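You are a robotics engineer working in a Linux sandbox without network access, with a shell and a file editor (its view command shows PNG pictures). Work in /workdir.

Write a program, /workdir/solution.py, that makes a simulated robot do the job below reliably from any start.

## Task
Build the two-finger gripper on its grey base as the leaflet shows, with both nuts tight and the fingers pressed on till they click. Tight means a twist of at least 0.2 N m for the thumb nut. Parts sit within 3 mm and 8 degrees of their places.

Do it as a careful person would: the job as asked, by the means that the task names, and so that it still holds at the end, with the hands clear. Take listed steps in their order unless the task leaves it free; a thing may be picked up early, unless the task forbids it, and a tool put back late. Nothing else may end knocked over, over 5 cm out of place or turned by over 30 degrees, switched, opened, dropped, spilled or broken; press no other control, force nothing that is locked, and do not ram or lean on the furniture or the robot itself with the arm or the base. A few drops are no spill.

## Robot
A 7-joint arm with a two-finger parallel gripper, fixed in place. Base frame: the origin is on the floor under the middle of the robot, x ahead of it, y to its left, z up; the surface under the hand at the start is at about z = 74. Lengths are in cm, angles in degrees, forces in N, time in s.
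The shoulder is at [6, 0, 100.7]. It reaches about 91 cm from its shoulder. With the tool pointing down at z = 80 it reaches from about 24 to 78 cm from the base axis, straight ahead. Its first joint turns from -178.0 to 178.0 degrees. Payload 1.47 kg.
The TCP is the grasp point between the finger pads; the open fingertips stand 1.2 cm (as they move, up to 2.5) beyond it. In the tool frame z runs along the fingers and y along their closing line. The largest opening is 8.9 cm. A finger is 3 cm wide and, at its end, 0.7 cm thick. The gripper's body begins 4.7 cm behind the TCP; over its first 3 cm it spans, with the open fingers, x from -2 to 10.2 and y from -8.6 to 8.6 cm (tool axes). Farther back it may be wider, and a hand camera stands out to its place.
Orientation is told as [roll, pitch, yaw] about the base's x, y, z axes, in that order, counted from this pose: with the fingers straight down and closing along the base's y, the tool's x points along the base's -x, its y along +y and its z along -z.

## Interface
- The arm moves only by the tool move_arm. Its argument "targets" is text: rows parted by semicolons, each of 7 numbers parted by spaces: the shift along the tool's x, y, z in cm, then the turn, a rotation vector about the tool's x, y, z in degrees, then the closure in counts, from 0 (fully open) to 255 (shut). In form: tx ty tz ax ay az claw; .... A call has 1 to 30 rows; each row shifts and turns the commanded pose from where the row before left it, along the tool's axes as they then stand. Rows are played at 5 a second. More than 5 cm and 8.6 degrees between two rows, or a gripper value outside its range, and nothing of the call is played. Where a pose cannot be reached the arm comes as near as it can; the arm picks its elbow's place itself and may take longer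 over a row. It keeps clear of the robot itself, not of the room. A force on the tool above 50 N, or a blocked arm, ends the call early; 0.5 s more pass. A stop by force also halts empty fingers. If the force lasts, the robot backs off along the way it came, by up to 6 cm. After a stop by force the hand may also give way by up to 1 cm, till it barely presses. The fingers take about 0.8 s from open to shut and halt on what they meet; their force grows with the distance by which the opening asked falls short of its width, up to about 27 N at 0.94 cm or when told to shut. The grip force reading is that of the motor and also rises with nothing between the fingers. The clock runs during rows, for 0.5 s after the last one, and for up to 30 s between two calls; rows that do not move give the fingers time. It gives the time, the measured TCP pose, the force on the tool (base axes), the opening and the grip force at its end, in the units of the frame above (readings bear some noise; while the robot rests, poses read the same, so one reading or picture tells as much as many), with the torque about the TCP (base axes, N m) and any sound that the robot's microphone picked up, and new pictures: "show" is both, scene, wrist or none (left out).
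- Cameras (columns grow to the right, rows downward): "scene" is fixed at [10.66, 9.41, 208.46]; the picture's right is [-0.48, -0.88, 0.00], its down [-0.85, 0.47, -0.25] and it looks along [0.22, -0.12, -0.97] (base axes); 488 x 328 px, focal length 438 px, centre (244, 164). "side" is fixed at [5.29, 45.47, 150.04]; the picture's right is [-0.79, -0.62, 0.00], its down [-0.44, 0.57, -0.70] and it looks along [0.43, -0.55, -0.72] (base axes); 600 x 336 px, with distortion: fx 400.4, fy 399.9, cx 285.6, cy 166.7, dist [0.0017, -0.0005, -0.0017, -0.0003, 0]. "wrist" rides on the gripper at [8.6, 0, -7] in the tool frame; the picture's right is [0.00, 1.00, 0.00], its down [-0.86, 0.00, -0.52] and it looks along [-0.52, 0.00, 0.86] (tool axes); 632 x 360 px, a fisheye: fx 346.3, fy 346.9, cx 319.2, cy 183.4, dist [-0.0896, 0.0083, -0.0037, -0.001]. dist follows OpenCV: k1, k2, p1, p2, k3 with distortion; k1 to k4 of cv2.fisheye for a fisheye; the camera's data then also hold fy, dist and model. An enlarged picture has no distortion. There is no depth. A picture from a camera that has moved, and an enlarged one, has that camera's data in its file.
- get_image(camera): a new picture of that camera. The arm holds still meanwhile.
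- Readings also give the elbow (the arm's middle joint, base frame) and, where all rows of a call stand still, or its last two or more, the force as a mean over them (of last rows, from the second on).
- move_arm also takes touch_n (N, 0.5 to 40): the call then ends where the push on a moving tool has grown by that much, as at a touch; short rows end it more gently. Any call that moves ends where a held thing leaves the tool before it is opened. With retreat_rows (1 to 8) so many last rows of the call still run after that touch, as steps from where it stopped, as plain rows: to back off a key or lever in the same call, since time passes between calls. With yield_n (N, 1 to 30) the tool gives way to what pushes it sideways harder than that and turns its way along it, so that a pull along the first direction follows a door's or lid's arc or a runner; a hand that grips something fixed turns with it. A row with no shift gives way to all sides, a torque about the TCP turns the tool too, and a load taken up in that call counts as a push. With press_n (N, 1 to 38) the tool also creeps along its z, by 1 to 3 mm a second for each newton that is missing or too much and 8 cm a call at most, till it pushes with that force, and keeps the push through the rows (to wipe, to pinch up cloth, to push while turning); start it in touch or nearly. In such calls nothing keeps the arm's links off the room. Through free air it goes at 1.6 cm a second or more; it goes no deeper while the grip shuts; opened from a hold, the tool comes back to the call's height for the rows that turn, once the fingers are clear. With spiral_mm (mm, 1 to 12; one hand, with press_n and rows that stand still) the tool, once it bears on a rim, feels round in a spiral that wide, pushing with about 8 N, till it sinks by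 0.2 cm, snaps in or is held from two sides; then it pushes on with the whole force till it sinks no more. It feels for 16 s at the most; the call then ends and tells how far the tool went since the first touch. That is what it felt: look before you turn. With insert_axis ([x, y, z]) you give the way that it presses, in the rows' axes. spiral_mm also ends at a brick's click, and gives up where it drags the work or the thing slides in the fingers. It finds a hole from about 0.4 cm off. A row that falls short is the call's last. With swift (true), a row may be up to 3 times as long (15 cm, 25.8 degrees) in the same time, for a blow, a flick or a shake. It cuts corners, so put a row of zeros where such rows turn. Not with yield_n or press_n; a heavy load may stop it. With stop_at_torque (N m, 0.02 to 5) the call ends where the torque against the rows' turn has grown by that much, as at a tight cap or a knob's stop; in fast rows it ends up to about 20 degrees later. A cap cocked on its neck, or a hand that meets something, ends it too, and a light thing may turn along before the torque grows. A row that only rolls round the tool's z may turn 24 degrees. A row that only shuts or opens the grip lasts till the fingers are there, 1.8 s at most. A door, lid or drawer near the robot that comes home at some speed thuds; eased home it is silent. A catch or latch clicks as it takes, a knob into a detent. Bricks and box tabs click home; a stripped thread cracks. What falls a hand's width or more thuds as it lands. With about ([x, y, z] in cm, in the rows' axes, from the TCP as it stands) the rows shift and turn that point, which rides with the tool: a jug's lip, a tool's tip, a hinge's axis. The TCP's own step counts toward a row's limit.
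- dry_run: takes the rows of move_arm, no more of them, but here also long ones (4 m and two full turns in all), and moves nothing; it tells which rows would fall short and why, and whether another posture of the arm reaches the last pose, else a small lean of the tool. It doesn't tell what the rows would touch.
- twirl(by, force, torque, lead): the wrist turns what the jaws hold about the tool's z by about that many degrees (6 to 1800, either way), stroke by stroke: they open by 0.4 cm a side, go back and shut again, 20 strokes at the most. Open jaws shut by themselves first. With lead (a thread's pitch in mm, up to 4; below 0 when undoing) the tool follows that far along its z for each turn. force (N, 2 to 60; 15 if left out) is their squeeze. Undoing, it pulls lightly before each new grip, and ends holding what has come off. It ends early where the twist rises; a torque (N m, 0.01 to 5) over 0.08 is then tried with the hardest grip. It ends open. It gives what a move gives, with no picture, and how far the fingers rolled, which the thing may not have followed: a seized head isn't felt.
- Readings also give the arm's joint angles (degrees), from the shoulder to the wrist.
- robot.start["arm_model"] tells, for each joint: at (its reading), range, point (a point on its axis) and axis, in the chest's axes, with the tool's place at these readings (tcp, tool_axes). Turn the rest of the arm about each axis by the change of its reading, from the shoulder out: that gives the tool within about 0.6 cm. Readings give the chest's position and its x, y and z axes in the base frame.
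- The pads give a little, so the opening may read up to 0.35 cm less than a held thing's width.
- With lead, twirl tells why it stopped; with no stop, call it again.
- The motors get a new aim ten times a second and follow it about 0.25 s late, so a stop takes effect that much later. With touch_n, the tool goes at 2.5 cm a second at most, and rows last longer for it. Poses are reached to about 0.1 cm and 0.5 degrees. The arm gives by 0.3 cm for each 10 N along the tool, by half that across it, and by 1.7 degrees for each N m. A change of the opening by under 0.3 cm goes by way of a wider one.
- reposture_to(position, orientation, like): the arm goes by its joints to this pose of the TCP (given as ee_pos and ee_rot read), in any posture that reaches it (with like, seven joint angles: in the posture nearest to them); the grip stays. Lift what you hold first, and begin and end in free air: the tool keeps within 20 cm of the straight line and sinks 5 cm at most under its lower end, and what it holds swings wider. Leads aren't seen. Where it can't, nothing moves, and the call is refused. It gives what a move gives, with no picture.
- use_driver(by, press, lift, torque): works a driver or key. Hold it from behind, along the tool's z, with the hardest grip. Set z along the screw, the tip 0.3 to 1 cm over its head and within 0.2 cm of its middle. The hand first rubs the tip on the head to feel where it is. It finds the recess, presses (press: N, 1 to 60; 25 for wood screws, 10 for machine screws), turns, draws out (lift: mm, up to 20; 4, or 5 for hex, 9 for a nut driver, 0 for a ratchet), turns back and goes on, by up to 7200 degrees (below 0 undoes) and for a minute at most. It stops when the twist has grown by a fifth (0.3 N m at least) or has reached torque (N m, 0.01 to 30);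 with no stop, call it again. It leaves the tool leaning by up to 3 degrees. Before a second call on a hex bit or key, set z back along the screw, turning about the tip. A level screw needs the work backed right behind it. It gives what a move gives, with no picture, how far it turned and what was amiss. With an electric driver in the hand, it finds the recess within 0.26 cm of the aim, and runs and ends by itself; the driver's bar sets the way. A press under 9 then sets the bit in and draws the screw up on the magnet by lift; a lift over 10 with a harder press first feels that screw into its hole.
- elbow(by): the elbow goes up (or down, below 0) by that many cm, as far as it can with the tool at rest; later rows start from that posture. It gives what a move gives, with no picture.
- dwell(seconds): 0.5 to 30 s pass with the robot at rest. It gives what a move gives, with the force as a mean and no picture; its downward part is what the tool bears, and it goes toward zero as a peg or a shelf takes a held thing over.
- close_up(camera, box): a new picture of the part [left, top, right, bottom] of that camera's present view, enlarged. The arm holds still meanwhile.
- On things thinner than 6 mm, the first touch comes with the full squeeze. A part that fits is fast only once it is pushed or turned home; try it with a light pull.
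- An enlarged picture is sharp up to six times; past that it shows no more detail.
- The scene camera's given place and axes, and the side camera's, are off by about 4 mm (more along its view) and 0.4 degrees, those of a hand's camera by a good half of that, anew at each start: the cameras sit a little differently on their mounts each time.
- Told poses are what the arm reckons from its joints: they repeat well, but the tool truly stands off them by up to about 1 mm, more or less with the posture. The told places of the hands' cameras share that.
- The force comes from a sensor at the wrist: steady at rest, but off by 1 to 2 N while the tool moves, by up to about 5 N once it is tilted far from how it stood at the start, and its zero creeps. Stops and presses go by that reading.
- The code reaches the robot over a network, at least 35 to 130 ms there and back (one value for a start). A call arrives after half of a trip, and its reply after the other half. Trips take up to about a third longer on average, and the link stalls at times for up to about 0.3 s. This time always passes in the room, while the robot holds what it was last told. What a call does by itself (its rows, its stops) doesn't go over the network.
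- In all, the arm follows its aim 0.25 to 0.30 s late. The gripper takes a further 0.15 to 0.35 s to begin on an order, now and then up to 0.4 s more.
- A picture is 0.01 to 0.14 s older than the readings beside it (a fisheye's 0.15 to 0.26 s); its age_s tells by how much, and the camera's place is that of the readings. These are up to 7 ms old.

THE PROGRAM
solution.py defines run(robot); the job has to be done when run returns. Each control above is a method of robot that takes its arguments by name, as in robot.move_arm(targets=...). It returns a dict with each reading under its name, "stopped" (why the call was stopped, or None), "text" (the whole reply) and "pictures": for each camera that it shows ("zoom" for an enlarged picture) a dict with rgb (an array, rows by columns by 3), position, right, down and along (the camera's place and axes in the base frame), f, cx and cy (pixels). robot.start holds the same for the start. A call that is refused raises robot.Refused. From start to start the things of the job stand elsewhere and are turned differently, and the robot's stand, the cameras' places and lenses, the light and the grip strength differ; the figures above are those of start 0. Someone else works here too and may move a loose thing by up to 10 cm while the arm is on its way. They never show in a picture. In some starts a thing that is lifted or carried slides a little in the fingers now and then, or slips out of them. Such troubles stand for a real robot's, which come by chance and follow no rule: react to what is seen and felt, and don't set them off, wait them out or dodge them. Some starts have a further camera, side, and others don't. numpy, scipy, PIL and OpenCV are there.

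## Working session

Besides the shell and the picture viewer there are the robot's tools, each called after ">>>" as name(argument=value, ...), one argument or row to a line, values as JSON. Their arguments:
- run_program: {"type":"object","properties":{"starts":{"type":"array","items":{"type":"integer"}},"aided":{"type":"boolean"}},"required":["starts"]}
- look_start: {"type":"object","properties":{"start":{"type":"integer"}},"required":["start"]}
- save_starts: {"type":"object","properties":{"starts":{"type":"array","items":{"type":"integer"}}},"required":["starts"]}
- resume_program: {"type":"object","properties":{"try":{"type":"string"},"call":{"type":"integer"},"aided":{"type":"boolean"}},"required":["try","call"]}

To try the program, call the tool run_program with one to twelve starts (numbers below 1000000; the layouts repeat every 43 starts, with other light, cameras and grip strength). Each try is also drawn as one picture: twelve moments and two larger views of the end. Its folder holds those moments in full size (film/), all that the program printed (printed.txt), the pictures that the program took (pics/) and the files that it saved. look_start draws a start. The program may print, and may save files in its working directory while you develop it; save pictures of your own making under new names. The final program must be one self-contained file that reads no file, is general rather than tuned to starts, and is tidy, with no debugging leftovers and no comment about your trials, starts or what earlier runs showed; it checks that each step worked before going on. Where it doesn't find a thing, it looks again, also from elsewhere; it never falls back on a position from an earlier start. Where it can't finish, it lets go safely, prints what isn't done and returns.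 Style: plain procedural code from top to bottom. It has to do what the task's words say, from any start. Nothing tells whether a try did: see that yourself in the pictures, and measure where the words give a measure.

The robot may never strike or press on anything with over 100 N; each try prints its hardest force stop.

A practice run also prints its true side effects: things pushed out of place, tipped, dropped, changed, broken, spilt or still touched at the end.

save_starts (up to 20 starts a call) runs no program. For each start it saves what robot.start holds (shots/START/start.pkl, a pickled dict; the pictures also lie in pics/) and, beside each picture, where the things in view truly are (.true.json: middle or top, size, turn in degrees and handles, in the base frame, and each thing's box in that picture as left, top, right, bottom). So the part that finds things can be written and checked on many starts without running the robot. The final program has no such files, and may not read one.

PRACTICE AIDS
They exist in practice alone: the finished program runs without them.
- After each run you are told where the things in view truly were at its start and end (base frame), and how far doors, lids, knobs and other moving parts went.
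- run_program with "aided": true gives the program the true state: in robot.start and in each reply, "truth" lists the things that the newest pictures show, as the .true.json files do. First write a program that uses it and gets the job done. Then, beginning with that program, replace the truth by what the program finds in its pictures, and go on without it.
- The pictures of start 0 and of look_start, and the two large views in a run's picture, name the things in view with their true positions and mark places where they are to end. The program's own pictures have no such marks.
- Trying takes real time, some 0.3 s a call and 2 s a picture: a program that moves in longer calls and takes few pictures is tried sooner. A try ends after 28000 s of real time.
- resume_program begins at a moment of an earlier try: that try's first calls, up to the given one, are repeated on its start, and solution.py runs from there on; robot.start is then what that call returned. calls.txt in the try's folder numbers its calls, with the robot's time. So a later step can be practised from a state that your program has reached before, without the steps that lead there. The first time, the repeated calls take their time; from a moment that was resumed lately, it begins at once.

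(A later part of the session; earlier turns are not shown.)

```bash
cd /workdir; cat src/40_finding.py src/60_handling.py
```

```text
# ---------------------------------------------------------------- finding the things

def looking_at(point, distance, rotation):
    """The tool pose with these axes at which the wrist camera looks at the point from that far."""
    return pose(point - rotation @ apply(state["mount"], (0, 0, distance)), rotation)


def look_from(point, distance, radius, aside, pitch):
    """A view of the point with the hand turned aside and pitched so, or None where the arm doesn't get there."""
    goal = looking_at(point, distance, facing(bearing(point) + 180 + aside, pitch))
    if stretch(goal) > LONGEST_STRETCH or risks([goal])[0] > 100 or not travel(goal):
        return None
    play([[0] * 6])
    return shoot(point, radius)


def look_down(point, distance, radius=40.0, aside=0.0):
    return look_from(point, distance, radius, aside, np.clip(0.8 * (norm((point - SHOULDER)[:2]) - 30), 0, 45))


def look_round(point, distance, radius):
    """Up to three views of the point from nearly above."""
    views = [look_down(point, distance, radius, aside) for aside in (-55, 0, 55)]
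    return [view for view in views if view]


def look_aslant(point, radius):
    """Up to three slanting views of the point, from sides as far apart as the arm allows."""
    views = []
    for side in (-1, 0, 1):
        for aside, pitch in ((120, 0), (90, 0), (60, 15), (55, 30), (40, 45)):
            view = look_from(point, 27, radius, side * aside, pitch)
            if view:
                views.append(view)
                break
    return views


def find_base():
    for reach, angle in grid((52, 65, 38), (20, 50, -15, 85, -50)):
        point = apply(flat(*SHOULDER[:2], TABLE_HEIGHT, angle), (reach, 0, 0))
        view = look_down(point, 46)
        found = search("base", [view], flat(0, 0, TABLE_HEIGHT), point, 36, 4) if view else []
        if found and found[0][0] > 0.55:
            T = found[0][1]
            return T if T[:2, 1] @ T[:2, 3] > 0 else T @ flat(0, 0, 0, 180)
    raise Trouble("the grey base is nowhere to be seen")


def calibrate():
    """Views the base from several sides, for its exact place and the camera's exact seat on the hand."""
    base, marks, sightings = state["base"], SHAPES["base"]["points"][::20], []
    middle = apply(base, (0, 0, 2.5))
    for aside, pitch, distance in ((0, 30, 24), (-55, 0, 23), (-120, 5, 23), (-90, 25, 24),
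                                   (0, 0, 22), (90, 25, 24), (120, 5, 23), (55, 0, 23)):
        view = look_from(middle, distance, 11, aside, pitch)
        T, share = fit("base", base, [view] if view else [], [0.3, 0.3, 0.3, 0.4, 0.4, 1])
        if share > 0.5:
            sightings.append((view, project(view, apply(T, marks))))
    if len(sightings) < 3:
        raise Trouble("the base doesn't show well enough to measure it")

    def poses(p):
        return pose(p[:3], turn(*p[3:6])), base @ flat(*p[6:])

    def errors(p):
        correction, T = poses(p)
        misses = [project(dict(view, camera=view["told"] @ correction), apply(T, marks)) - pixels
                  for view, pixels in sightings]
        return np.r_[np.ravel(misses) / np.sqrt(len(marks)), p[:6] / 0.4]

    state["correction"], state["base"] = poses(least_squares(errors, np.zeros(10), x_scale=0.1).x)


def table_level():
    return state["base"][2, 3]


def middle_of(kind, T):
    return apply(T, SHAPES[kind]["middle"])


def covers(kind, T, points, margin):
    """Which of the points lie over or under the thing."""
    corners = np.float32(apply(T, SHAPES[kind]["starts"])[:, :2])
    centre, size, angle = cv2.minAreaRect(corners)
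    return (abs((points[..., :2] - centre) @ turn(z=angle)[:2, :2]) < np.array(size) / 2 + margin).all(-1)


def table_rests(kind):
    """The ways in which the part can rest on the table, upright first."""
    if kind not in state["rests"]:
        rests = [np.eye(4)] + [settled(kind, side) for side in SIDES[kind]]
        state["rests"][kind] = [raised(rest, table_level()) for rest in rests]
    return state["rests"][kind]


def likely_rests(kind, fallen):
    stand = [flat(0, 0, table_level() + STAND_HEIGHT)] if kind == "cover" else []
    return table_rests(kind)[:None if fallen else 1] + stand


def count_loose(kind):
    return sum(thing[0] == kind for thing in state["loose"])


def count_built(kind):
    return sum(key[0] == kind for key in state["built"])


def count_lost(kind):
    return COUNT[kind] - count_loose(kind) - count_built(kind)


def is_new(kind, T):
    """Whether a part at the pose T stands apart from the known things."""
    return not any(covers(*thing, middle_of(kind, T), 0.3) for thing in [("base", state["base"])] + state["loose"])


def identify(views, kinds):
    """Adds to the loose things the lost parts of these kinds that the views show upright, the surest first."""
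    found = [(score, kind, T) for kind in kinds for rest in likely_rests(kind, False)
             for score, T in search(kind, views, rest, state["base"][:3, 3], 55, 3 + 3 * COUNT[kind])]
    for score, kind, T in sorted(found, key=lambda item: -item[0]):
        if score > 0.4 and count_lost(kind) and is_new(kind, T):
            state["loose"].append((kind, T))


def resting_pose(kind, views, rests, point, extent):
    """The likeliest pose of a part that rests in one of these ways within the extent of the point: (score, pose)."""
    return best_of(item for rest in rests for item in search(kind, views, rest, point, extent, 4)
                   if is_new(kind, item[1]))


def ground_cells():
    """The ground map's cells: rows run away from the robot, columns along the studs."""
    u, v = np.meshgrid(np.arange(-60, 60, CELL), np.arange(-40, 40, CELL))
    return apply(state["base"], np.stack([u, v, 0 * u], 2))


def map_ground(views):
    """Heights of all but the parts: small things are low, large ones rise like the leaflet, the table ends at walls."""
    cells = ground_cells()
    bare = np.zeros(cells.shape[:2], bool)
    for view in views:
        bare |= pixel_values((view["colour"] == TABLE) & view["clear"], project(view, cells))
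    front = np.argmax(bare.mean(1) > 0.1) + 8
    bare[:front] = True
    large = cv2.morphologyEx(np.uint8(~bare), cv2.MORPH_OPEN, np.ones((int(12 / CELL),) * 2))
    for kind, T in [("base", state["base"])] + state["loose"]:
        bare |= covers(kind, T, cells, 0.6 if kind != "cover" else 0) & (large == 0)
    rows = np.arange(len(bare))[:, None]
    depth = CELL * (rows - np.maximum.accumulate(np.where(large, 0, rows), 0))
    state.update(ground=np.float32(np.where(bare, 0, 1.2 + 1.75 * depth)), table=bare & (rows > front))
    state["ground"][:, state["table"].mean(0) < 0.03] = 99


def overview(aside=0.0):
    """Views of the whole work area."""
    spots = [(-30, -13), (-30, 5), (-10, 5), (-10, -13), (10, -13), (10, 5), (30, 5), (30, -13)]
    views = [look_down(apply(state["base"], (u, v, 0)), 36, aside=aside) for u, v in spots]
    return [view for view in views if view]


def survey():
    views = []
    for aside in (0, 40):
        lost = [kind for kind in COUNT if count_lost(kind)]
        if lost:
            views += overview(aside)
            identify(views, lost)
    map_ground(views)
    state["last place"] = state["base"][:3, 3]


def strange_spots(kind, views):
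    """Places on the table where the views show the part's colour and no known thing accounts for it, plainest first."""
    cells, radius = ground_cells() + (0, 0, 0.5), SHAPES[kind]["radius"]
    pieces = [apply(T, piece) for other, T in assembly() + state["loose"] for piece in SHAPES[other]["pieces"]]
    votes, sights = np.zeros((2, *cells.shape[:2]))
    for view in views:
        known, pixels = np.uint8(~view["clear"]), project(view, cells)
        for piece in pieces:
            cv2.fillConvexPoly(known, cv2.convexHull(np.int32(project(view, piece))), 1)
        clear = pixel_values(cv2.dilate(known, np.ones((7, 7))) == 0, pixels)
        votes += clear & pixel_values(view["colour"] == COLOUR[kind], pixels)
        sights += clear
    weights = np.where(state["table"], 1, 0.25 * (state["ground"] < 1.3) * (state["ground"] > 0))
    share, spots = cv2.GaussianBlur((votes / (sights + 0.5)) ** 3 * weights, (0, 0), 0.5 * radius / CELL), []
    while len(spots) < 3 and share.max() > 0.05:
        spots.append(cells[np.unravel_index(share.argmax(), share.shape)])
        share[norm(cells - spots[-1], axis=2) < radius + 3] = 0
    return spots


def examine(kind, point, extent):
    """The likeliest pose of a lost part within the extent of the point, however it rests or leans: (score, pose)."""
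    views = look_aslant(point, extent + SHAPES[kind]["radius"] + 1)
    best = resting_pose(kind, views, likely_rests(kind, True) if views else (), point, extent)
    if views and best[0] < 0.72:
        score, T = hunt(kind, views, point, extent)
        best = best_of([best, (score - 0.06, T)])
    return best

# ---------------------------------------------------------------- handling the parts

def rise():
    go(aloft(state["aim"]), step=2.0)


def fly(goal):
    """Up, and over all the parts to above the tool pose goal."""
    if lowest(state["aim"]) < lowest(aloft(state["aim"])) - 0.3:
        rise()
    check_hold()
    arrived = travel(aloft(goal))
    check_hold()
    if not arrived:
        raise Trouble("the arm doesn't get there")


def check_hold():
    if state["held"] and state["width"] < 0.5 * state["grip width"]:
        kind = state["held"][0]
        state.update({"last place": middle_of(kind, held_pose()), "held": None})
        raise Trouble(f"the {kind} has slipped out of the fingers")


def held_pose():
    return state["tool"] @ state["held"][1]


def view_of(kind, T, margin=2.0):
    return shoot(middle_of(kind, T), max(margin + 4.5, SHAPES[kind]["radius"] + margin))


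def look_closely(kind, T):
    """The part's exact pose, seen from where the hand is."""
    middle = middle_of(kind, T)
    view = shoot(middle, SHAPES[kind]["radius"] + 2.5)
    rest = min(likely_rests(kind, True), key=lambda rest: norm(rest[2, :3] - T[2, :3]) + abs(rest[2, 3] - T[2, 3]))
    if norm(rest[2, :3] - T[2, :3]) < 0.04 and abs(rest[2, 3] - T[2, 3]) < 0.6:
        score, T = resting_pose(kind, [view], [rest], middle, 1.5)
        if score < 0.7:
            other, U = resting_pose(kind, [view], likely_rests(kind, True), middle, 2.5)
            score, T = (other, U) if other > score + 0.1 else (score, T)
    else:
        T, score = fit(kind, T, [view], [0.15, 0.15, 0.1, 2, 2, 2], assembly())
    if score < 0.42:
        raise Trouble(f"the {kind} is no longer where it was")
    return T


def reach_for(kind, T, grasp):
    """Lowers the open fingers round the part and makes sure that it is still between them."""
    tool, top = grasp["tool"], apply(T, SHAPES[kind]["starts"])[:, 2].max()
    if state["claw"] != claw_for(grasp["opening"]):
        set_opening(grasp["opening"])
    if not go(backed_off(tool, max(1.0, top + 1.0 - lowest(tool))), step=1.0, touch_n=6)["stopped"]:
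        go(tool, step=0.3, touch_n=5)
    if norm((state["aim"] - tool)[:3, 3]) > 0.25:
        raise Trouble(f"the fingers meet something on the way to the {kind}")
    if fit(kind, T, [view_of(kind, T)], [0.15, 0.15, 0.1, 0.5, 0.5, 1.5], assembly())[1] < 0.3:
        raise Trouble(f"the {kind} is no longer where it was")
    if top < table_level() + 0.7 and go(raised(tool, -0.7), step=0.07, touch_n=2)["stopped"]:
        level = state["tool"][2, 3] + fingertips(grasp["width"]) - fingertips(state["width"]) + 0.02
        go(raised(tool, level - tool[2, 3]), step=0.1)


def take(kind, T):
    """Picks the part up. Tells whether it is held so that it can be built in."""
    grasp = plan_grasp(kind, T)
    for _ in range(2):
        planned = grasp["tool"]
        fly(planned)
        set_opening(OPEN if planned[2, 0] > 0.65 else grasp["opening"])
        T = look_closely(kind, T)
        grasp = plan_grasp(kind, T)
        if norm(rotvec(inv(planned) @ grasp["tool"])) < 25:
            break
    else:
        fly(grasp["tool"])
    reach_for(kind, T, grasp)
    if kind == "cover":
        set_opening(grasp["width"] - 0.2)
    set_opening(0)
    if not -0.5 < state["width"] - grasp["width"] < 0.3 or state["width"] < 0.03:
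        set_opening(grasp["opening"])
        raise Trouble(f"the fingers don't close properly on the {kind}")
    held = in_hand(kind, T, state["tool"], grasp["centre"], grasp["across"])
    state.update({"held": (kind, held), "grip width": state["width"], "plan": None})
    if tilt_of(T) > 10:
        state["tried"].append(grasp["tool"])
    return grasp["final"]


def let_go():
    set_opening(state["width"] + (1.0 if state["width"] > 0.5 else 0.4))
    state["held"] = None


def put_down():
    """Sets the held part down on a free spot of the table, as upright as the grip allows."""
    kind = state["held"][0]
    tool, T = plan_put_down()
    fly(tool)
    if not go(raised(tool, 1.5), step=1.0, touch_n=5)["stopped"]:
        go(raised(tool, -0.4), step=0.15, touch_n=3)
    check_hold()
    if state["tool"][2, 3] > tool[2, 3] + 1:
        raise Trouble(f"the {kind} doesn't get down to the table")
    let_go()
    state["loose"].append((kind, T))
    state["plan"] = None
    rise()
```

```bash
cd /workdir; cat src/50_planning.py
```

```text
# ---------------------------------------------------------------- planning

def assembly():
    """The base and the parts on it, as (kind, pose)."""
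    return [("base", state["base"])] + [(kind, state["base"] @ T) for (kind, _), T in state["built"].items()]


def to_cells(points):
    return (apply(inv(state["base"]), points)[..., :2] + (60, 40)) / CELL


def height_map(without=()):
    """Heights over the table of all known things but those given and the part that is being fetched."""
    things = assembly() + [thing for thing in state["loose"] if not any(thing is other for other in without)]
    pieces = [apply(T, piece) for kind, T in things for piece in SHAPES[kind]["pieces"]]
    heights = np.zeros_like(state["ground"])
    for corners in sorted(pieces, key=lambda c: c[:, 2].max()):
        hull = cv2.convexHull(np.int32(np.round(to_cells(corners))))
        cv2.fillConvexPoly(heights, hull, float(corners[:, 2].max() - table_level()))
    return np.maximum(heights, state["ground"])


def danger_maps(*without):
    """Pairs of a cost and the heights under which the hand incurs it, for ever wider margins."""
    heights, maps = height_map(without), []
    for margin, cost in ((0.0, 200), (0.3, 100), (0.6, 20), (1.0, 6), (2.0, 2)):
        disc = cv2.getStructuringElement(cv2.MORPH_ELLIPSE, (2 * round(margin / CELL) + 1,) * 2)
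        wide = cv2.dilate(heights, disc)
        maps.append((cost, table_level() + wide + margin * (wide > 0)))
    return maps


def hand_points(width):
    lines = [np.linspace(c[0], c[-1], 4 if norm(c[-1] - c[0]) < 5 else 7).T for c in hand_boxes(width)]
    return np.vstack([np.stack(np.meshgrid(*line), 3).reshape(-1, 3) for line in lines])


def danger(maps, T, points):
    points = apply(T, points)
    cells = to_cells(points)
    hits = [(cost, np.count_nonzero(points[:, 2] < pixel_values(heights, cells))) for cost, heights in maps]
    return sum(cost * (1 + 0.02 * number) for cost, number in hits if number)


def risks(path):
    """The hand's danger at each of the tool poses; none is known before the ground is mapped."""
    if "ground" not in state:
        return [0] * len(path)
    maps, points = danger_maps(), hand_points(state["width"])
    return [danger(maps, T, points) for T in path]


def is_clear(path):
    """Whether the hand, going through these tool poses, neither sags nor comes nearer to things than at the ends."""
    heights, dangers = [lowest(T) for T in path], risks(path)
    floor = min(heights[0], heights[-1], TABLE_HEIGHT + 16) - 0.6
    return min(heights) > floor and max(dangers) <= max(dangers[0], dangers[-1], 15)


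def wariness(T):
    """A cost for tool poses that are like ones which have been tried in vain."""
    return sum(40 * np.exp(-(norm((T - tried)[:3, 3]) / 6) ** 2 - (norm(rotvec(inv(T) @ tried)) / 25) ** 2)
               for tried in state["tried"])


def strain(T):
    """A cost for tool poses near the limits of the arm; infinite beyond them."""
    twisted = abs(wrist_roll(T)) + 0.3 * (180 - tilt_of(T))
    if not 16 < stretch(T) < LONGEST_STRETCH or twisted > 168:
        return np.inf
    return (twisted / 70) ** 2 + max(0, twisted - 145) + max(0, abs(stretch(T) - 41) - 21)


def above(T, by):
    """The tool pose raised, and drawn towards the shoulder if the arm is too short for that."""
    T = raised(T, by)
    while stretch(T) > LONGEST_STRETCH:
        T = pose(np.r_[SHOULDER[:2] - T[:2, 3], 0] * 0.002) @ T
    return T


def backed_off(T, by):
    """The tool pose raised within the plane of its pads."""
    way = np.array([0, 0, 1.0]) - T[2, 1] * T[:3, 1]
    return above(pose(by * way / way[2]) @ T, 0)


def lowest(T):
    """The height of the lowest point of the fingers and of what they hold, at the tool pose T."""
    points = hand_boxes(1.8).reshape(-1, 3)
    if state["held"]:
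        kind, held = state["held"]
        points = np.r_[points, apply(held, SHAPES[kind]["starts"])]
    return apply(T, points)[:, 2].min()


def aloft(T):
    """The tool pose raised until the hand and its load clear all the parts."""
    top = max(apply(at, SHAPES[kind]["starts"])[:, 2].max() for kind, at in assembly() + state["loose"])
    return above(T, max(0.0, top + 2.0 - lowest(T)))


def seat_pose(kind, number):
    return flat(0, 0, 0, 180 * number) @ flat(*SEATS[kind][:3])


def best_seat(kind, held):
    """For a part held so: a cost, the free seat's number and the part's turn on it that suit the arm best."""
    options = []
    for number in range(COUNT[kind]):
        for yaw in range(0, 360, PERIOD[kind] or 180) if (kind, number) not in state["built"] else ():
            seat = seat_pose(kind, number) @ flat(0, 0, 0, yaw)
            T = seat @ inv(held)
            crosswise, outward = abs(T[1, 0]), T[0, 0] * np.sign(seat[0, 3])
            options.append((strain(state["base"] @ raised(T, 3)) + 8 * crosswise - outward, number, yaw))
    return min(options)


def in_hand(kind, T, tool, centre, across):
    """The part's pose in the tool frame once the fingers have squared and centred it."""
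    held = inv(tool) @ T
    skew = np.degrees(np.cross(held[:3, :3] @ across, (0, 1, 0)))
    held = nudge(held, np.r_[0, 0, 0, skew], apply(held, centre))
    held[1, 3] -= apply(held, centre)[1]
    if not PERIOD[kind]:
        x, y = held[1 if abs(across[2]) < 0.5 else 0, :2]
        held = held @ flat(0, 0, 0, np.degrees(np.arctan2(y, x)) - 90)
    return held


def grasp_pose(point, rotation, width):
    """The tool pose at which the fingers reach down to the point's height on either side of it."""
    anchor = (-0.9 * np.clip(rotation[2, 0] / 0.25, -1, 1), 0, fingertips(width))
    T = pose(point - rotation @ anchor, rotation)
    ends = [apply(T, box)[:, 2].min() for box in hand_boxes(width)[:2]]
    return raised(T, max(point[2] - max(ends), table_level() + 0.1 - min(ends)))


def awkwardness(pitch, roll):
    """A cost for a hand that leans close to the table."""
    return (pitch / (12 if pitch > 0 else 7)) ** 2 + (roll / 6) ** 2


def ways_down(kind, held):
    """The ways to set down a part that is held so, each with a cost that grows with its tilt and its risk to topple."""
    for rest, twin in [(rest, held @ twin) for rest in table_rests(kind) for twin in state["twins"][kind]]:
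        up = twin[:3, :3] @ rest[2, :3]
        exact, roll = np.degrees([np.arctan2(up[0], -up[2]), np.arcsin(np.clip(up[1], -1, 1))])
        if abs(roll) < 25 and LEAST_PITCH - 36 < exact < MOST_PITCH + 36:
            limits = toppling(kind, rest[2, :3], np.copysign(1, exact) * np.cross(rest[2, :3], twin[1, :3]))
            for short in (0, 0.2, 0.4, 0.6):
                pitch = exact - np.copysign(short * limits[0], exact)
                if LEAST_PITCH < pitch <= MOST_PITCH and pitch * exact >= 0:
                    yield dict(cost=1.2 * tilt_of(rest) + awkwardness(pitch, roll) + 80 * short ** 2, held=twin,
                               rest=rest, level=facing(0, pitch, roll), wobble=(1 + 3 * short) * 500 / limits.min())


def down_cost(kind, held, width, way):
    """The way's cost, with that for the part's fall if the fingers reach the table first."""
    up = way["level"][2]
    ends = grid((-1.5, 1.5), (-width / 2 - 0.7, width / 2 + 0.7)) @ up[:2] + fingertips(width) * up[2]
    return way["cost"] + way["wobble"] * max(0, (apply(held, SHAPES[kind]["starts"]) @ up).min() - ends.min())


def upright_grasps(kind, T):
    """The grasps on a part that stands upright, each with a cost."""
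    for x, y, z, yaws, width, spare, most_roll, final in GRIPS[kind] if tilt_of(T) < 10 else ():
        point, rolls = apply(T, (x, y, z)), [roll for roll in ROLLS if abs(roll) <= most_roll]
        for yaw, (pitch, roll) in [(yaw, lean) for yaw in yaws for lean in grid(PITCHES, rolls)]:
            tool = grasp_pose(point, T[:3, :3] @ facing(yaw, pitch, roll), width)
            grasp = dict(tool=tool, width=width, opening=min(OPEN, width + spare), centre=(x, y, z),
                         across=turn(z=yaw)[:, 1], final=final and not pitch and not roll)
            shallow = max(apply(tool, box)[:, 2].min() for box in hand_boxes(width)[:2]) - point[2]
            cost = 0.3 * pitch + abs(roll) + abs(x) * (kind in ("case", "cover")) + 60 * max(0, shallow - 0.4)
            if grasp["final"]:
                yield cost + best_seat(kind, in_hand(kind, T, tool, (x, y, z), grasp["across"]))[0], grasp
            else:
                yield cost + REGRIP_COST + 5 * (not final), grasp


def pad_poses(patch, level, pitch, width):
    """Tool poses, pitched from the axes level, that bring the pads over the patch in various ways, clear of the table."""
    rotation, middle = level @ turn(y=pitch), patch.mean(0)
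    sideways, _, downward = ((patch - middle) @ level).T
    ends = hand_boxes(width)[:2].reshape(-1, 3) @ rotation[2]
    for side in np.linspace(sideways.min() - 0.6, sideways.max() + 0.6, 7):
        for depth in (0.7, 1.2, 1.9, 2.8):
            T = pose(middle + level @ (side, 0, downward.min() + depth), rotation)
            T = T @ pose((1.5 * np.sign(pitch), 0, -fingertips(width)))
            lift = max(0, table_level() + 0.1 - T[2, 3] - ends.min())
            yield pose(level[:, 2] * lift / level[2, 2]) @ T
            if lift:
                break


def hold_cost(kind, held, patch, area, width):
    """A cost for a part held so by a patch of that area: infinite if the pads miss it or the hand fouls the part."""
    tip, (x, _, z) = fingertips(width), apply(held, patch).T
    under = (abs(x) < 1.4) & (z < tip - 0.27) & (z > tip - 2.1)
    x, y, z = apply(held, SHAPES[kind]["points"]).T
    fouled = (abs(x) < 1.6) & (z < tip + 0.05) & (abs(abs(y) - width / 2 - 1.0) < 0.85) | (z < -4.2)
    if under.mean() * area < 0.15 or fouled.any():
        return np.inf
    return 6 / (under.mean() * area) + 3 * norm(patch[under].mean(0) - SHAPES[kind]["middle"])


def loose_grasps(kind, T):
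    """The grasps on a part in any pose, each with a cost that tells how upright it can be set down from there."""
    spin = 0 if PERIOD[kind] else np.degrees(np.arctan2(T[2, 1], T[2, 0]))
    for centre, turns, (length, width, height) in LOOSE_GRIPS[kind]:
        face = np.insert(grid(*np.outer((length, height), np.linspace(-0.46, 0.46, 12))), 1, 0, 1)
        for frame in [pose(centre, turn(z=spin + yaw) @ turn(x=tip)) for yaw, tip in turns]:
            patch, across, way = apply(frame, face), frame[:3, 1], (T @ frame)[:3, 1]
            yaw, slope = np.degrees([np.arctan2(-way[0], way[1]), np.arcsin(np.clip(way[2], -1, 1))])
            rolls = [roll for roll in {round(slope), round(slope - np.clip(slope, -18, 18))} if abs(roll) < 33]
            for roll, pitch in grid(rolls if PERIOD[kind] or abs(slope) < 20 or across[2] else (), LOOSE_PITCHES):
                ways = None
                for tool in pad_poses(apply(T, patch), facing(yaw, 0, roll), pitch, width):
                    held = in_hand(kind, T, tool, centre, across)
                    cost = hold_cost(kind, held, apply(inv(held) @ inv(tool) @ T, patch), length * height, width)
                    if cost < np.inf:
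                        ways = ways or sorted(ways_down(kind, held), key=lambda way: way["cost"])[:4]
                        cost += min((down_cost(kind, held, width, way) for way in ways), default=np.inf)
                        yield (cost + REGRIP_COST + awkwardness(pitch, roll) + 0.5 * abs(slope - roll),
                               dict(tool=tool, width=width, opening=min(OPEN, width + 1.3), centre=centre,
                                    across=across, final=False))


def cheapest(options, maps, least=np.inf):
    """Of options (cost, dict with tool and opening): the cheapest under least once arm and surroundings count."""
    options, best = [(cost + strain(raised(way["tool"], 2)), way) for cost, way in options], None
    for cost, way in sorted(options, key=lambda option: option[0]):
        if cost < least:
            cost += danger(maps, way["tool"], hand_points(way["opening"])) + wariness(way["tool"])
        if cost < least:
            least, best = cost, way
    return least, best


def best_grasp(kind, T, maps):
    """A cost and the best way to take the part; "final" tells whether it can be built in from that grip."""
    cost, grasp = cheapest(upright_grasps(kind, T), maps)
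    if cost > 120:
        cost, better = cheapest(loose_grasps(kind, T), maps, cost)
        grasp = better or grasp
    return cost, grasp


def plan_grasp(kind, T):
    grasp = best_grasp(kind, T, danger_maps())[1]
    if not grasp:
        raise Trouble(f"the {kind} is out of reach")
    state["plan"] = grasp["tool"]
    return grasp


def next_thing(kind):
    """The loose thing to take next: the handiest part of this kind, or a neighbour that keeps the fingers from it."""
    options = [(best_grasp(*thing, danger_maps(thing))[0], thing) for thing in state["loose"] if thing[0] == kind]
    cost, thing = min(options, key=lambda option: option[0])
    options = [(cost, thing)]
    for other in state["loose"] if cost > 150 else ():
        gap = norm(middle_of(*other) - middle_of(*thing)) - SHAPES[other[0]]["radius"] - SHAPES[kind]["radius"]
        if other is not thing and gap < 5:
            freed = best_grasp(*thing, danger_maps(thing, other))[0]
            options.append((freed + 60 + 0.5 * best_grasp(*other, danger_maps(other))[0], other))
    return min(options, key=lambda option: option[0])[1]


def free_spots(near, room_needed):
    """Bare places on the table with their costs: roomy, within easy reach and close to the point near."""
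    room = cv2.distanceTransform(np.uint8((height_map() == 0) & state["table"]), cv2.DIST_L2, 5)[::10, ::10] * CELL
    cells = ground_cells()[::10, ::10]
    reach = norm((cells - SHOULDER)[..., :2], axis=2)
    cost = (0.5 * norm((cells - near)[..., :2], axis=2) + 15 * np.maximum(0, room_needed - room)
            + 5 * np.maximum(0, abs(reach - 52) - 12)).ravel()
    return [(cost[i], cells.reshape(-1, 3)[i]) for i in np.argsort(cost)[:150]]


def plan_put_down():
    """The tool pose at which to set the held part down, and the pose in which it then rests, handy for the next grasp."""
    kind, maps, plans = state["held"][0], danger_maps(), []
    middle = middle_of(*state["held"])
    spots = free_spots(apply(state["tool"], middle), SHAPES[kind]["radius"] + 4.5)
    ways = [(down_cost(*state["held"], state["width"], way), way) for way in ways_down(*state["held"])]
    for aside in range(-150, 151, 30):
        options = []
        for cost, way in sorted(ways, key=lambda item: item[0])[:5]:
            height = table_level() - lowest(pose(rotation=way["level"]))
            for spot_cost, spot in spots:
                rotation = turn(z=bearing(spot) + 180 + aside) @ way["level"]
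                tool = pose(np.r_[(spot - rotation @ middle)[:2], height], rotation)
                options.append((cost + spot_cost, dict(way, tool=tool, opening=state["width"] + 1)))
        plans.append(cheapest(options, maps))
    least, best = np.inf, None
    for cost, way in sorted(plans, key=lambda plan: plan[0]):
        if cost < least:
            T = pose(rotation=turn(z=yaw_of(way["tool"] @ way["held"] @ inv(way["rest"])))) @ way["rest"]
            T = pose(np.r_[(apply(way["tool"], middle) - middle_of(kind, T))[:2], 0]) @ T
            cost += min(best_grasp(kind, T, maps)[0], 500) - 1.2 * tilt_of(T)
            least, best = (cost, (way["tool"], T)) if cost < least else (least, best)
    if not best:
        raise Trouble(f"there is no place to set the {kind} down")
    state["plan"] = best[0]
    return best
```

```bash
cd /workdir; cat src/62_building.py src/65_fasten.py src/70_run.py
```

```text
# ---------------------------------------------------------------- building in

def measure_base(view, load=()):
    """Updates the base's place from the view, going also by the plates on it."""
    kind = next(("base_to_" + plate for plate in ("cover", "case") if count_built(plate)), "base")
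    others = [thing for thing in assembly() if thing[0] not in ("base", "case", "cover")] + list(load)
    T, share = fit(kind, state["base"], [view], [0.08, 0.08, 0, 0, 0, 0.15], others)
    if share > 0.4:
        state["base"] = T


def measure_built(view, key, load=()):
    """Updates a built part's place from the view. Tells whether the view shows it there."""
    kind, T = key[0], state["base"] @ state["built"][key]
    others = [thing for thing in assembly() if not np.allclose(thing[1], T) or thing[0] != kind] + list(load)
    T, share = fit(kind, T, [view], [0.1, 0.1, 0.04, 0, 0, 1.5 * bool(PERIOD[kind])], others)
    if share > 0.45:
        state["built"][key] = inv(state["base"]) @ T
    return share > 0.45


def exact_seat(kind, number, view, load):
    """The seat in the base's frame, following the part that carries it."""
    seat, carrier = seat_pose(kind, number), SEATS[kind][4]
    if not carrier:
        return raised(seat, THREAD_LENGTH if kind == "nut" else 0)
    key = carrier, number % COUNT[carrier]
    measure_built(view, key, load)
    T, nominal = state["built"][key], seat_pose(*key)
    drift = flat(*T[:2, 3], nominal[2, 3], yaw_of(T)) @ inv(nominal)
    if kind == "slide":
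        meshing = seat[:3, 1] * 1.2
        drift = pose((apply(drift, meshing) - meshing) * (1, 0.5, 0))
    return drift @ seat


def measure_held():
    """Updates the held part's pose in the fingers from a new view, which it returns."""
    check_hold()
    kind, tool = state["held"][0], state["tool"]
    view = view_of(kind, held_pose())
    spin, axes = bool(PERIOD[kind]), tool[:3, :3]
    T, share = fit(kind, held_pose(), [view], [0.35, 0.08, 0.35, 0.7, 5, 2 * spin], assembly(), axes)
    near, near_share = fit(kind, held_pose(), [view], [0.1, 0.06, 0.06, 0.3, 0.7, 1.5 * spin], assembly(), axes)
    if near_share > share - 0.04:
        T, share = near, near_share
    if share < 0.4:
        raise Trouble(f"the {kind} doesn't show properly in the fingers")
    state["held"] = kind, inv(tool) @ T
    return view


def line_up(number, yaw):
    """Brings the held part exactly over its seat. Returns the pose in which it is to sit."""
    kind = state["held"][0]
    seat = state["base"] @ seat_pose(kind, number) @ flat(0, 0, 0, yaw)

    def over_seat(by):
        return raised(seat, table_level() + SEATS[kind][3] + by - seat[2, 3]) @ inv(state["held"][1])

    fly(over_seat(0.6))
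    for _ in range(4):
        hover = over_seat(0.6)
        go(hover, step=1.0, touch_n=6)
        view = measure_held()
        load = [(kind, held_pose())]
        measure_base(view, load)
        seat = state["base"] @ exact_seat(kind, number, view, load) @ flat(0, 0, 0, yaw)
        change = inv(hover) @ over_seat(0.6)
        if norm(change[:3, 3]) < 0.25 and norm(rotvec(change)) < 2:
            break
    go(over_seat(0.3), step=0.3, touch_n=5)
    return seat


def gap_over(seat):
    return held_pose()[2, 3] - seat[2, 3]


def insert(seat):
    """Lowers the held part until it sits, feeling for the way in where it catches."""
    goal = seat @ inv(state["held"][1])
    for attempt in range(4):
        go(raised(goal, -0.35), step=0.2, touch_n=6)
        check_hold()
        if attempt:
            measure_held()
        if gap_over(seat) < 0.2 + 0.06 * attempt:
            return
        play([[0] * 6] * 2, press_n=9, spiral_mm=2.5)
        state["aim"] = pose(state["tool"][:3, 3], goal[:3, :3])
        goal = raised(state["aim"], -gap_over(seat))
    raise Trouble(f"the {state['held'][0]} doesn't go in")


def press_home():
    """Presses the held finger on until it clicks or withstands a light pull."""
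    for force in (10, 18, 28, None):
        if "snap" in state["heard"] or "click" in state["heard"]:
            return
        home = state["aim"]
        if go(raised(home, 0.5), step=0.1, touch_n=2.5)["stopped"]:
            return
        if force:
            go(raised(home, -0.08 * force), step=0.1, touch_n=force)
    raise Trouble("the finger doesn't click")


def start_thread():
    """Gives the held nut its first turn on the stud and leaves it there."""
    note(state["robot"].twirl(by=450, lead=1.25))
    state.update(aim=state["tool"], claw=claw_for(3.9), held=None)


def seat_error(kind, number, T):
    """The shift and turn that would bring a part from the pose T, in the base's frame, exactly to its seat."""
    seat = seat_pose(kind, number)
    yaw = wrap(yaw_of(seat) - yaw_of(T), PERIOD[kind]) if PERIOD[kind] else 0
    return np.r_[middle_of(kind, seat) - middle_of(kind, T), 0, 0, yaw]


def sits_well(kind, number, T):
    error = seat_error(kind, number, T)
    return norm(error[:3]) < 0.3 and abs(error[5]) < 7 and tilt_of(T) < 4


def take_up_play(kind, number):
    """Eases a seated part that is still in the fingers to the middle of its slide's play."""
    view = view_of(kind, held_pose())
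    measure_base(view)
    if measure_built(view, (kind, number)):
        T, base = state["built"][kind, number], state["base"]
        error = seat_error(kind, number, T) * (1, 1, 0, 0, 0, 1)
        if norm(error[:2]) > 0.07 or abs(error[5]) > 1.5:
            eased = nudge(T, error, middle_of(kind, T))
            go(base @ eased @ inv(base @ T) @ state["aim"], step=0.05, touch_n=3)
            state["built"][kind, number] = eased


def inspect_seat(kind, number):
    """The pose in the base's frame of a part that is on or over the seat, seen from several sides; None if none is."""
    seat = state["base"] @ seat_pose(kind, number)
    views = look_round(middle_of(kind, seat), 26, SHAPES[kind]["radius"] + 5)
    spread = [0.15, 0.15, 0.2, 1.5, 1.5, 3 * bool(PERIOD[kind])]
    heights = np.arange(0, min(2.5, SEATS[kind][3] - SEATS[kind][2]) + 0.3, 0.5)
    T, share = max((fit(kind, raised(seat, by), views, spread, assembly()) for by in heights), key=lambda f: f[1])
    return inv(state["base"]) @ T if share > 0.48 else None


def confirm(kind, number):
    """Makes sure that the part which the fingers have just left sits in its place."""
    rise()
    view = view_of(kind, state["base"] @ state["built"][kind, number])
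    measure_base(view)
    if measure_built(view, (kind, number)) and sits_well(kind, number, state["built"][kind, number]):
        return
    del state["built"][kind, number]
    T = inspect_seat(kind, number)
    if T is None:
        raise Trouble(f"the {kind} doesn't show on its seat")
    if kind not in ("nut", "finger") and not sits_well(kind, number, T):
        state["loose"].append((kind, state["base"] @ T))
        raise Trouble(f"the {kind} doesn't sit right")
    state["built"][kind, number] = T


def build_in():
    """Puts the held part in its place."""
    kind = state["held"][0]
    _, number, yaw = best_seat(*state["held"])
    seat = line_up(number, yaw)
    state.update({"heard": "", "last place": seat[:3, 3]})
    insert(seat)
    if kind == "finger":
        press_home()
    T = inv(state["base"]) @ held_pose() @ flat(0, 0, 0, -yaw)
    state["built"][kind, number] = flat(*T[:2, 3], seat[2, 3] - table_level() - 0.16 * (kind == "nut"), yaw_of(T))
    if kind == "nut":
        start_thread()
        rise()
        return
    if kind in ("finger", "sleeve"):
        take_up_play(kind, number)
    let_go()
    confirm(kind, number)


def roll(by, **options):
    """Turns the hand about its own axis. Tells whether it was stopped."""
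    count = int(abs(by) // 24) + 1
    stopped = play([[0, 0, 0, 0, 0, by / count]] * count, **options)["stopped"]
    aim = state["aim"]
    state["aim"] = aim @ flat(0, 0, 0, yaw_of(inv(aim) @ state["tool"]) if stopped else by)
    return bool(stopped)


def stroke(twist):
    """Takes a new grip on the nut and turns it clockwise, up to that twist. Tells whether that was reached."""
    set_opening(3.4)
    roll(-135 - state["joints"][6])
    zero = state["twist"]
    set_opening(0)
    return roll(270, stop_at_torque=max(0.02, twist - (state["twist"] - zero)))


def tighten(number):
    """Runs the nut down and tightens it; the fingers slip round its knurl well before the thread could strip."""
    seat = state["base"] @ seat_pose("nut", number)
    tool = grasp_pose(apply(seat, (0, 0, 1.0)), facing(bearing(seat[:3, 3]) + 180), 2.55)
    fly(tool)
    set_opening(3.9)
    view = view_of("nut", seat)
    measure_base(view)
    measure_built(view, ("nut", number))
    tool[:2, 3] = (state["base"] @ state["built"]["nut", number])[:2, 3]
    if go(tool, step=0.5, touch_n=5)["stopped"]:
        raise Trouble("the fingers don't get round the nut")
    snug = any(stroke(0.1) for _ in range(11))
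    for _ in range(6 if snug else 0):
        stroke(0.4)
    tight = snug and any(stroke(TIGHT + 0.02) for _ in range(12))
    set_opening(3.4)
    roll(-state["joints"][6])
    state["built"]["nut", number][2, 3] = SEATS["nut"][2]
    confirm("nut", number)
    T = state["built"]["nut", number]
    if not snug and T[2, 3] > SEATS["nut"][2] + 0.85 * THREAD_LENGTH:
        state["loose"].append(("nut", state["base"] @ state["built"].pop(("nut", number))))
        raise Trouble("the nut's thread hasn't caught")
    if not tight or not sits_well("nut", number, T):
        raise Trouble("the nut isn't tight")
    state["tight"].add(number)


# ---------------------------------------------------------------- the job

def search_seats(kind):
    """Looks whether a lost part has fallen onto its own seat."""
    for number in range(COUNT[kind]):
        T = inspect_seat(kind, number) if count_lost(kind) and (kind, number) not in state["built"] else None
        if T is not None and sits_well(kind, number, T) and kind not in ("nut", "finger"):
            state["built"][kind, number] = T
        elif T is not None:
            state["loose"].append((kind, state["base"] @ T))


def sightings_of(kind):
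    """Searches for a lost part round its last place, then twice all over the work area, the base included."""
    near, base = np.r_[state["last place"][:2], table_level()], apply(state["base"], (0, 0, 4))
    for aside in (None, 0, -40):
        views = look_round(near, 34, 40) if aside is None else overview(aside)
        for spot in strange_spots(kind, views):
            yield examine(kind, spot, 2 + 0.5 * SHAPES[kind]["radius"])
        if aside is not None or norm((near - base)[:2]) < 12:
            search_seats(kind)
            yield examine(kind, base, 9) if count_lost(kind) else (0, None)
        if aside:
            identify(views, [kind])


def find_again(kind):
    """Adds a lost part to the loose things, or to the built ones if it has fallen onto its seat."""
    set_opening(OPEN)
    best, lost = (0, None), count_lost(kind)
    for sighting in sightings_of(kind):
        best = best_of([best, sighting])
        if best[0] > 0.53 or count_lost(kind) < lost:
            break
    if count_lost(kind) == lost:
        if best[0] < 0.42:
            raise Trouble(f"a {kind} is nowhere to be seen")
        state["loose"].append((kind, best[1]))


def loose_nuts():
    return [number for kind, number in state["built"] if kind == "nut" and number not in state["tight"]]


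def next_move(kind):
    """Does the next thing that brings a part of this kind nearer to being built in."""
    if state["held"]:
        put_down()
    elif loose_nuts():
        tighten(loose_nuts()[0])
    else:
        thing = next_thing(kind)
        state["loose"] = [other for other in state["loose"] if other is not thing]
        state["last place"] = middle_of(*thing)
        if take(*thing) and thing[0] == kind:
            build_in()
        else:
            put_down()


def install(kind):
    """Builds in the parts of this kind, starting afresh from what is seen whenever a step fails."""
    for _ in range(14 + 4 * COUNT[kind]):
        if count_lost(kind) > bool(state["held"]):
            find_again(kind)
        if count_built(kind) == COUNT[kind] and not loose_nuts():
            return
        try:
            next_move(kind)
        except Trouble as trouble:
            print(f"Trying again: {trouble}.")
            state["tried"] += [state["plan"]] * (state["plan"] is not None)
            state["plan"] = None
            rise()
    raise Trouble(f"a {kind} can't be built in")


def final_check():
    """Looks at the finished gripper from several sides for the parts that show on top."""
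    views = look_round(apply(state["base"], (0, 0, 9)), 27, 10)
    for view in views:
        measure_base(view)
    for kind, number in [key for key in state["built"] if key[0] in ("cover", "nut", "finger", "sleeve")]:
        T = state["base"] @ state["built"][kind, number]
        others = [thing for thing in assembly() if not np.allclose(thing[1], T)]
        T, share = fit(kind, T, views, [0.1, 0.1, 0.1, 0.5, 0.5, 1.5 * bool(PERIOD[kind])], others)
        if share < 0.35 or not sits_well(kind, number, inv(state["base"]) @ T):
            raise Trouble(f"a {kind} doesn't show in its place")


def withdraw():
    """Sets down what is still in the fingers and takes the hand clear."""
    try:
        if state["held"]:
            put_down()
    except Trouble:
        if state["held"]:
            go(raised(state["aim"], table_level() - lowest(state["aim"])), step=0.5, touch_n=3)
            let_go()
    go(above(state["aim"], 10))


def run(robot):
    note(robot.start)
    lens = robot.start["pictures"]["wrist"]
    state.update(robot=robot, claw=0, aim=state["tool"], lens=lens, mount=inv(state["tool"]) @ told_camera(lens),
                 arm=robot.start["arm_model"], correction=np.eye(4), rests={}, loose=[], built={}, tight=set(),
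                 chest=pose(robot.start["chest position"], np.transpose(robot.start["chest axes"])),
                 held=None, plan=None, tried=[], twins={kind: twins(kind) for kind in COUNT})
    try:
        state["base"] = find_base()
        calibrate()
        survey()
        for kind in SEATS:
            install(kind)
        final_check()
        print("The gripper is built.")
    except (Trouble, robot.Refused) as trouble:
        missing = [kind for kind in SEATS if count_built(kind) < COUNT[kind]] + ["tightening"] * len(loose_nuts()[:1])
        print(f"Stopped: {trouble}. Not done: {', '.join(missing) or 'the last check'}.")
    withdraw()
```

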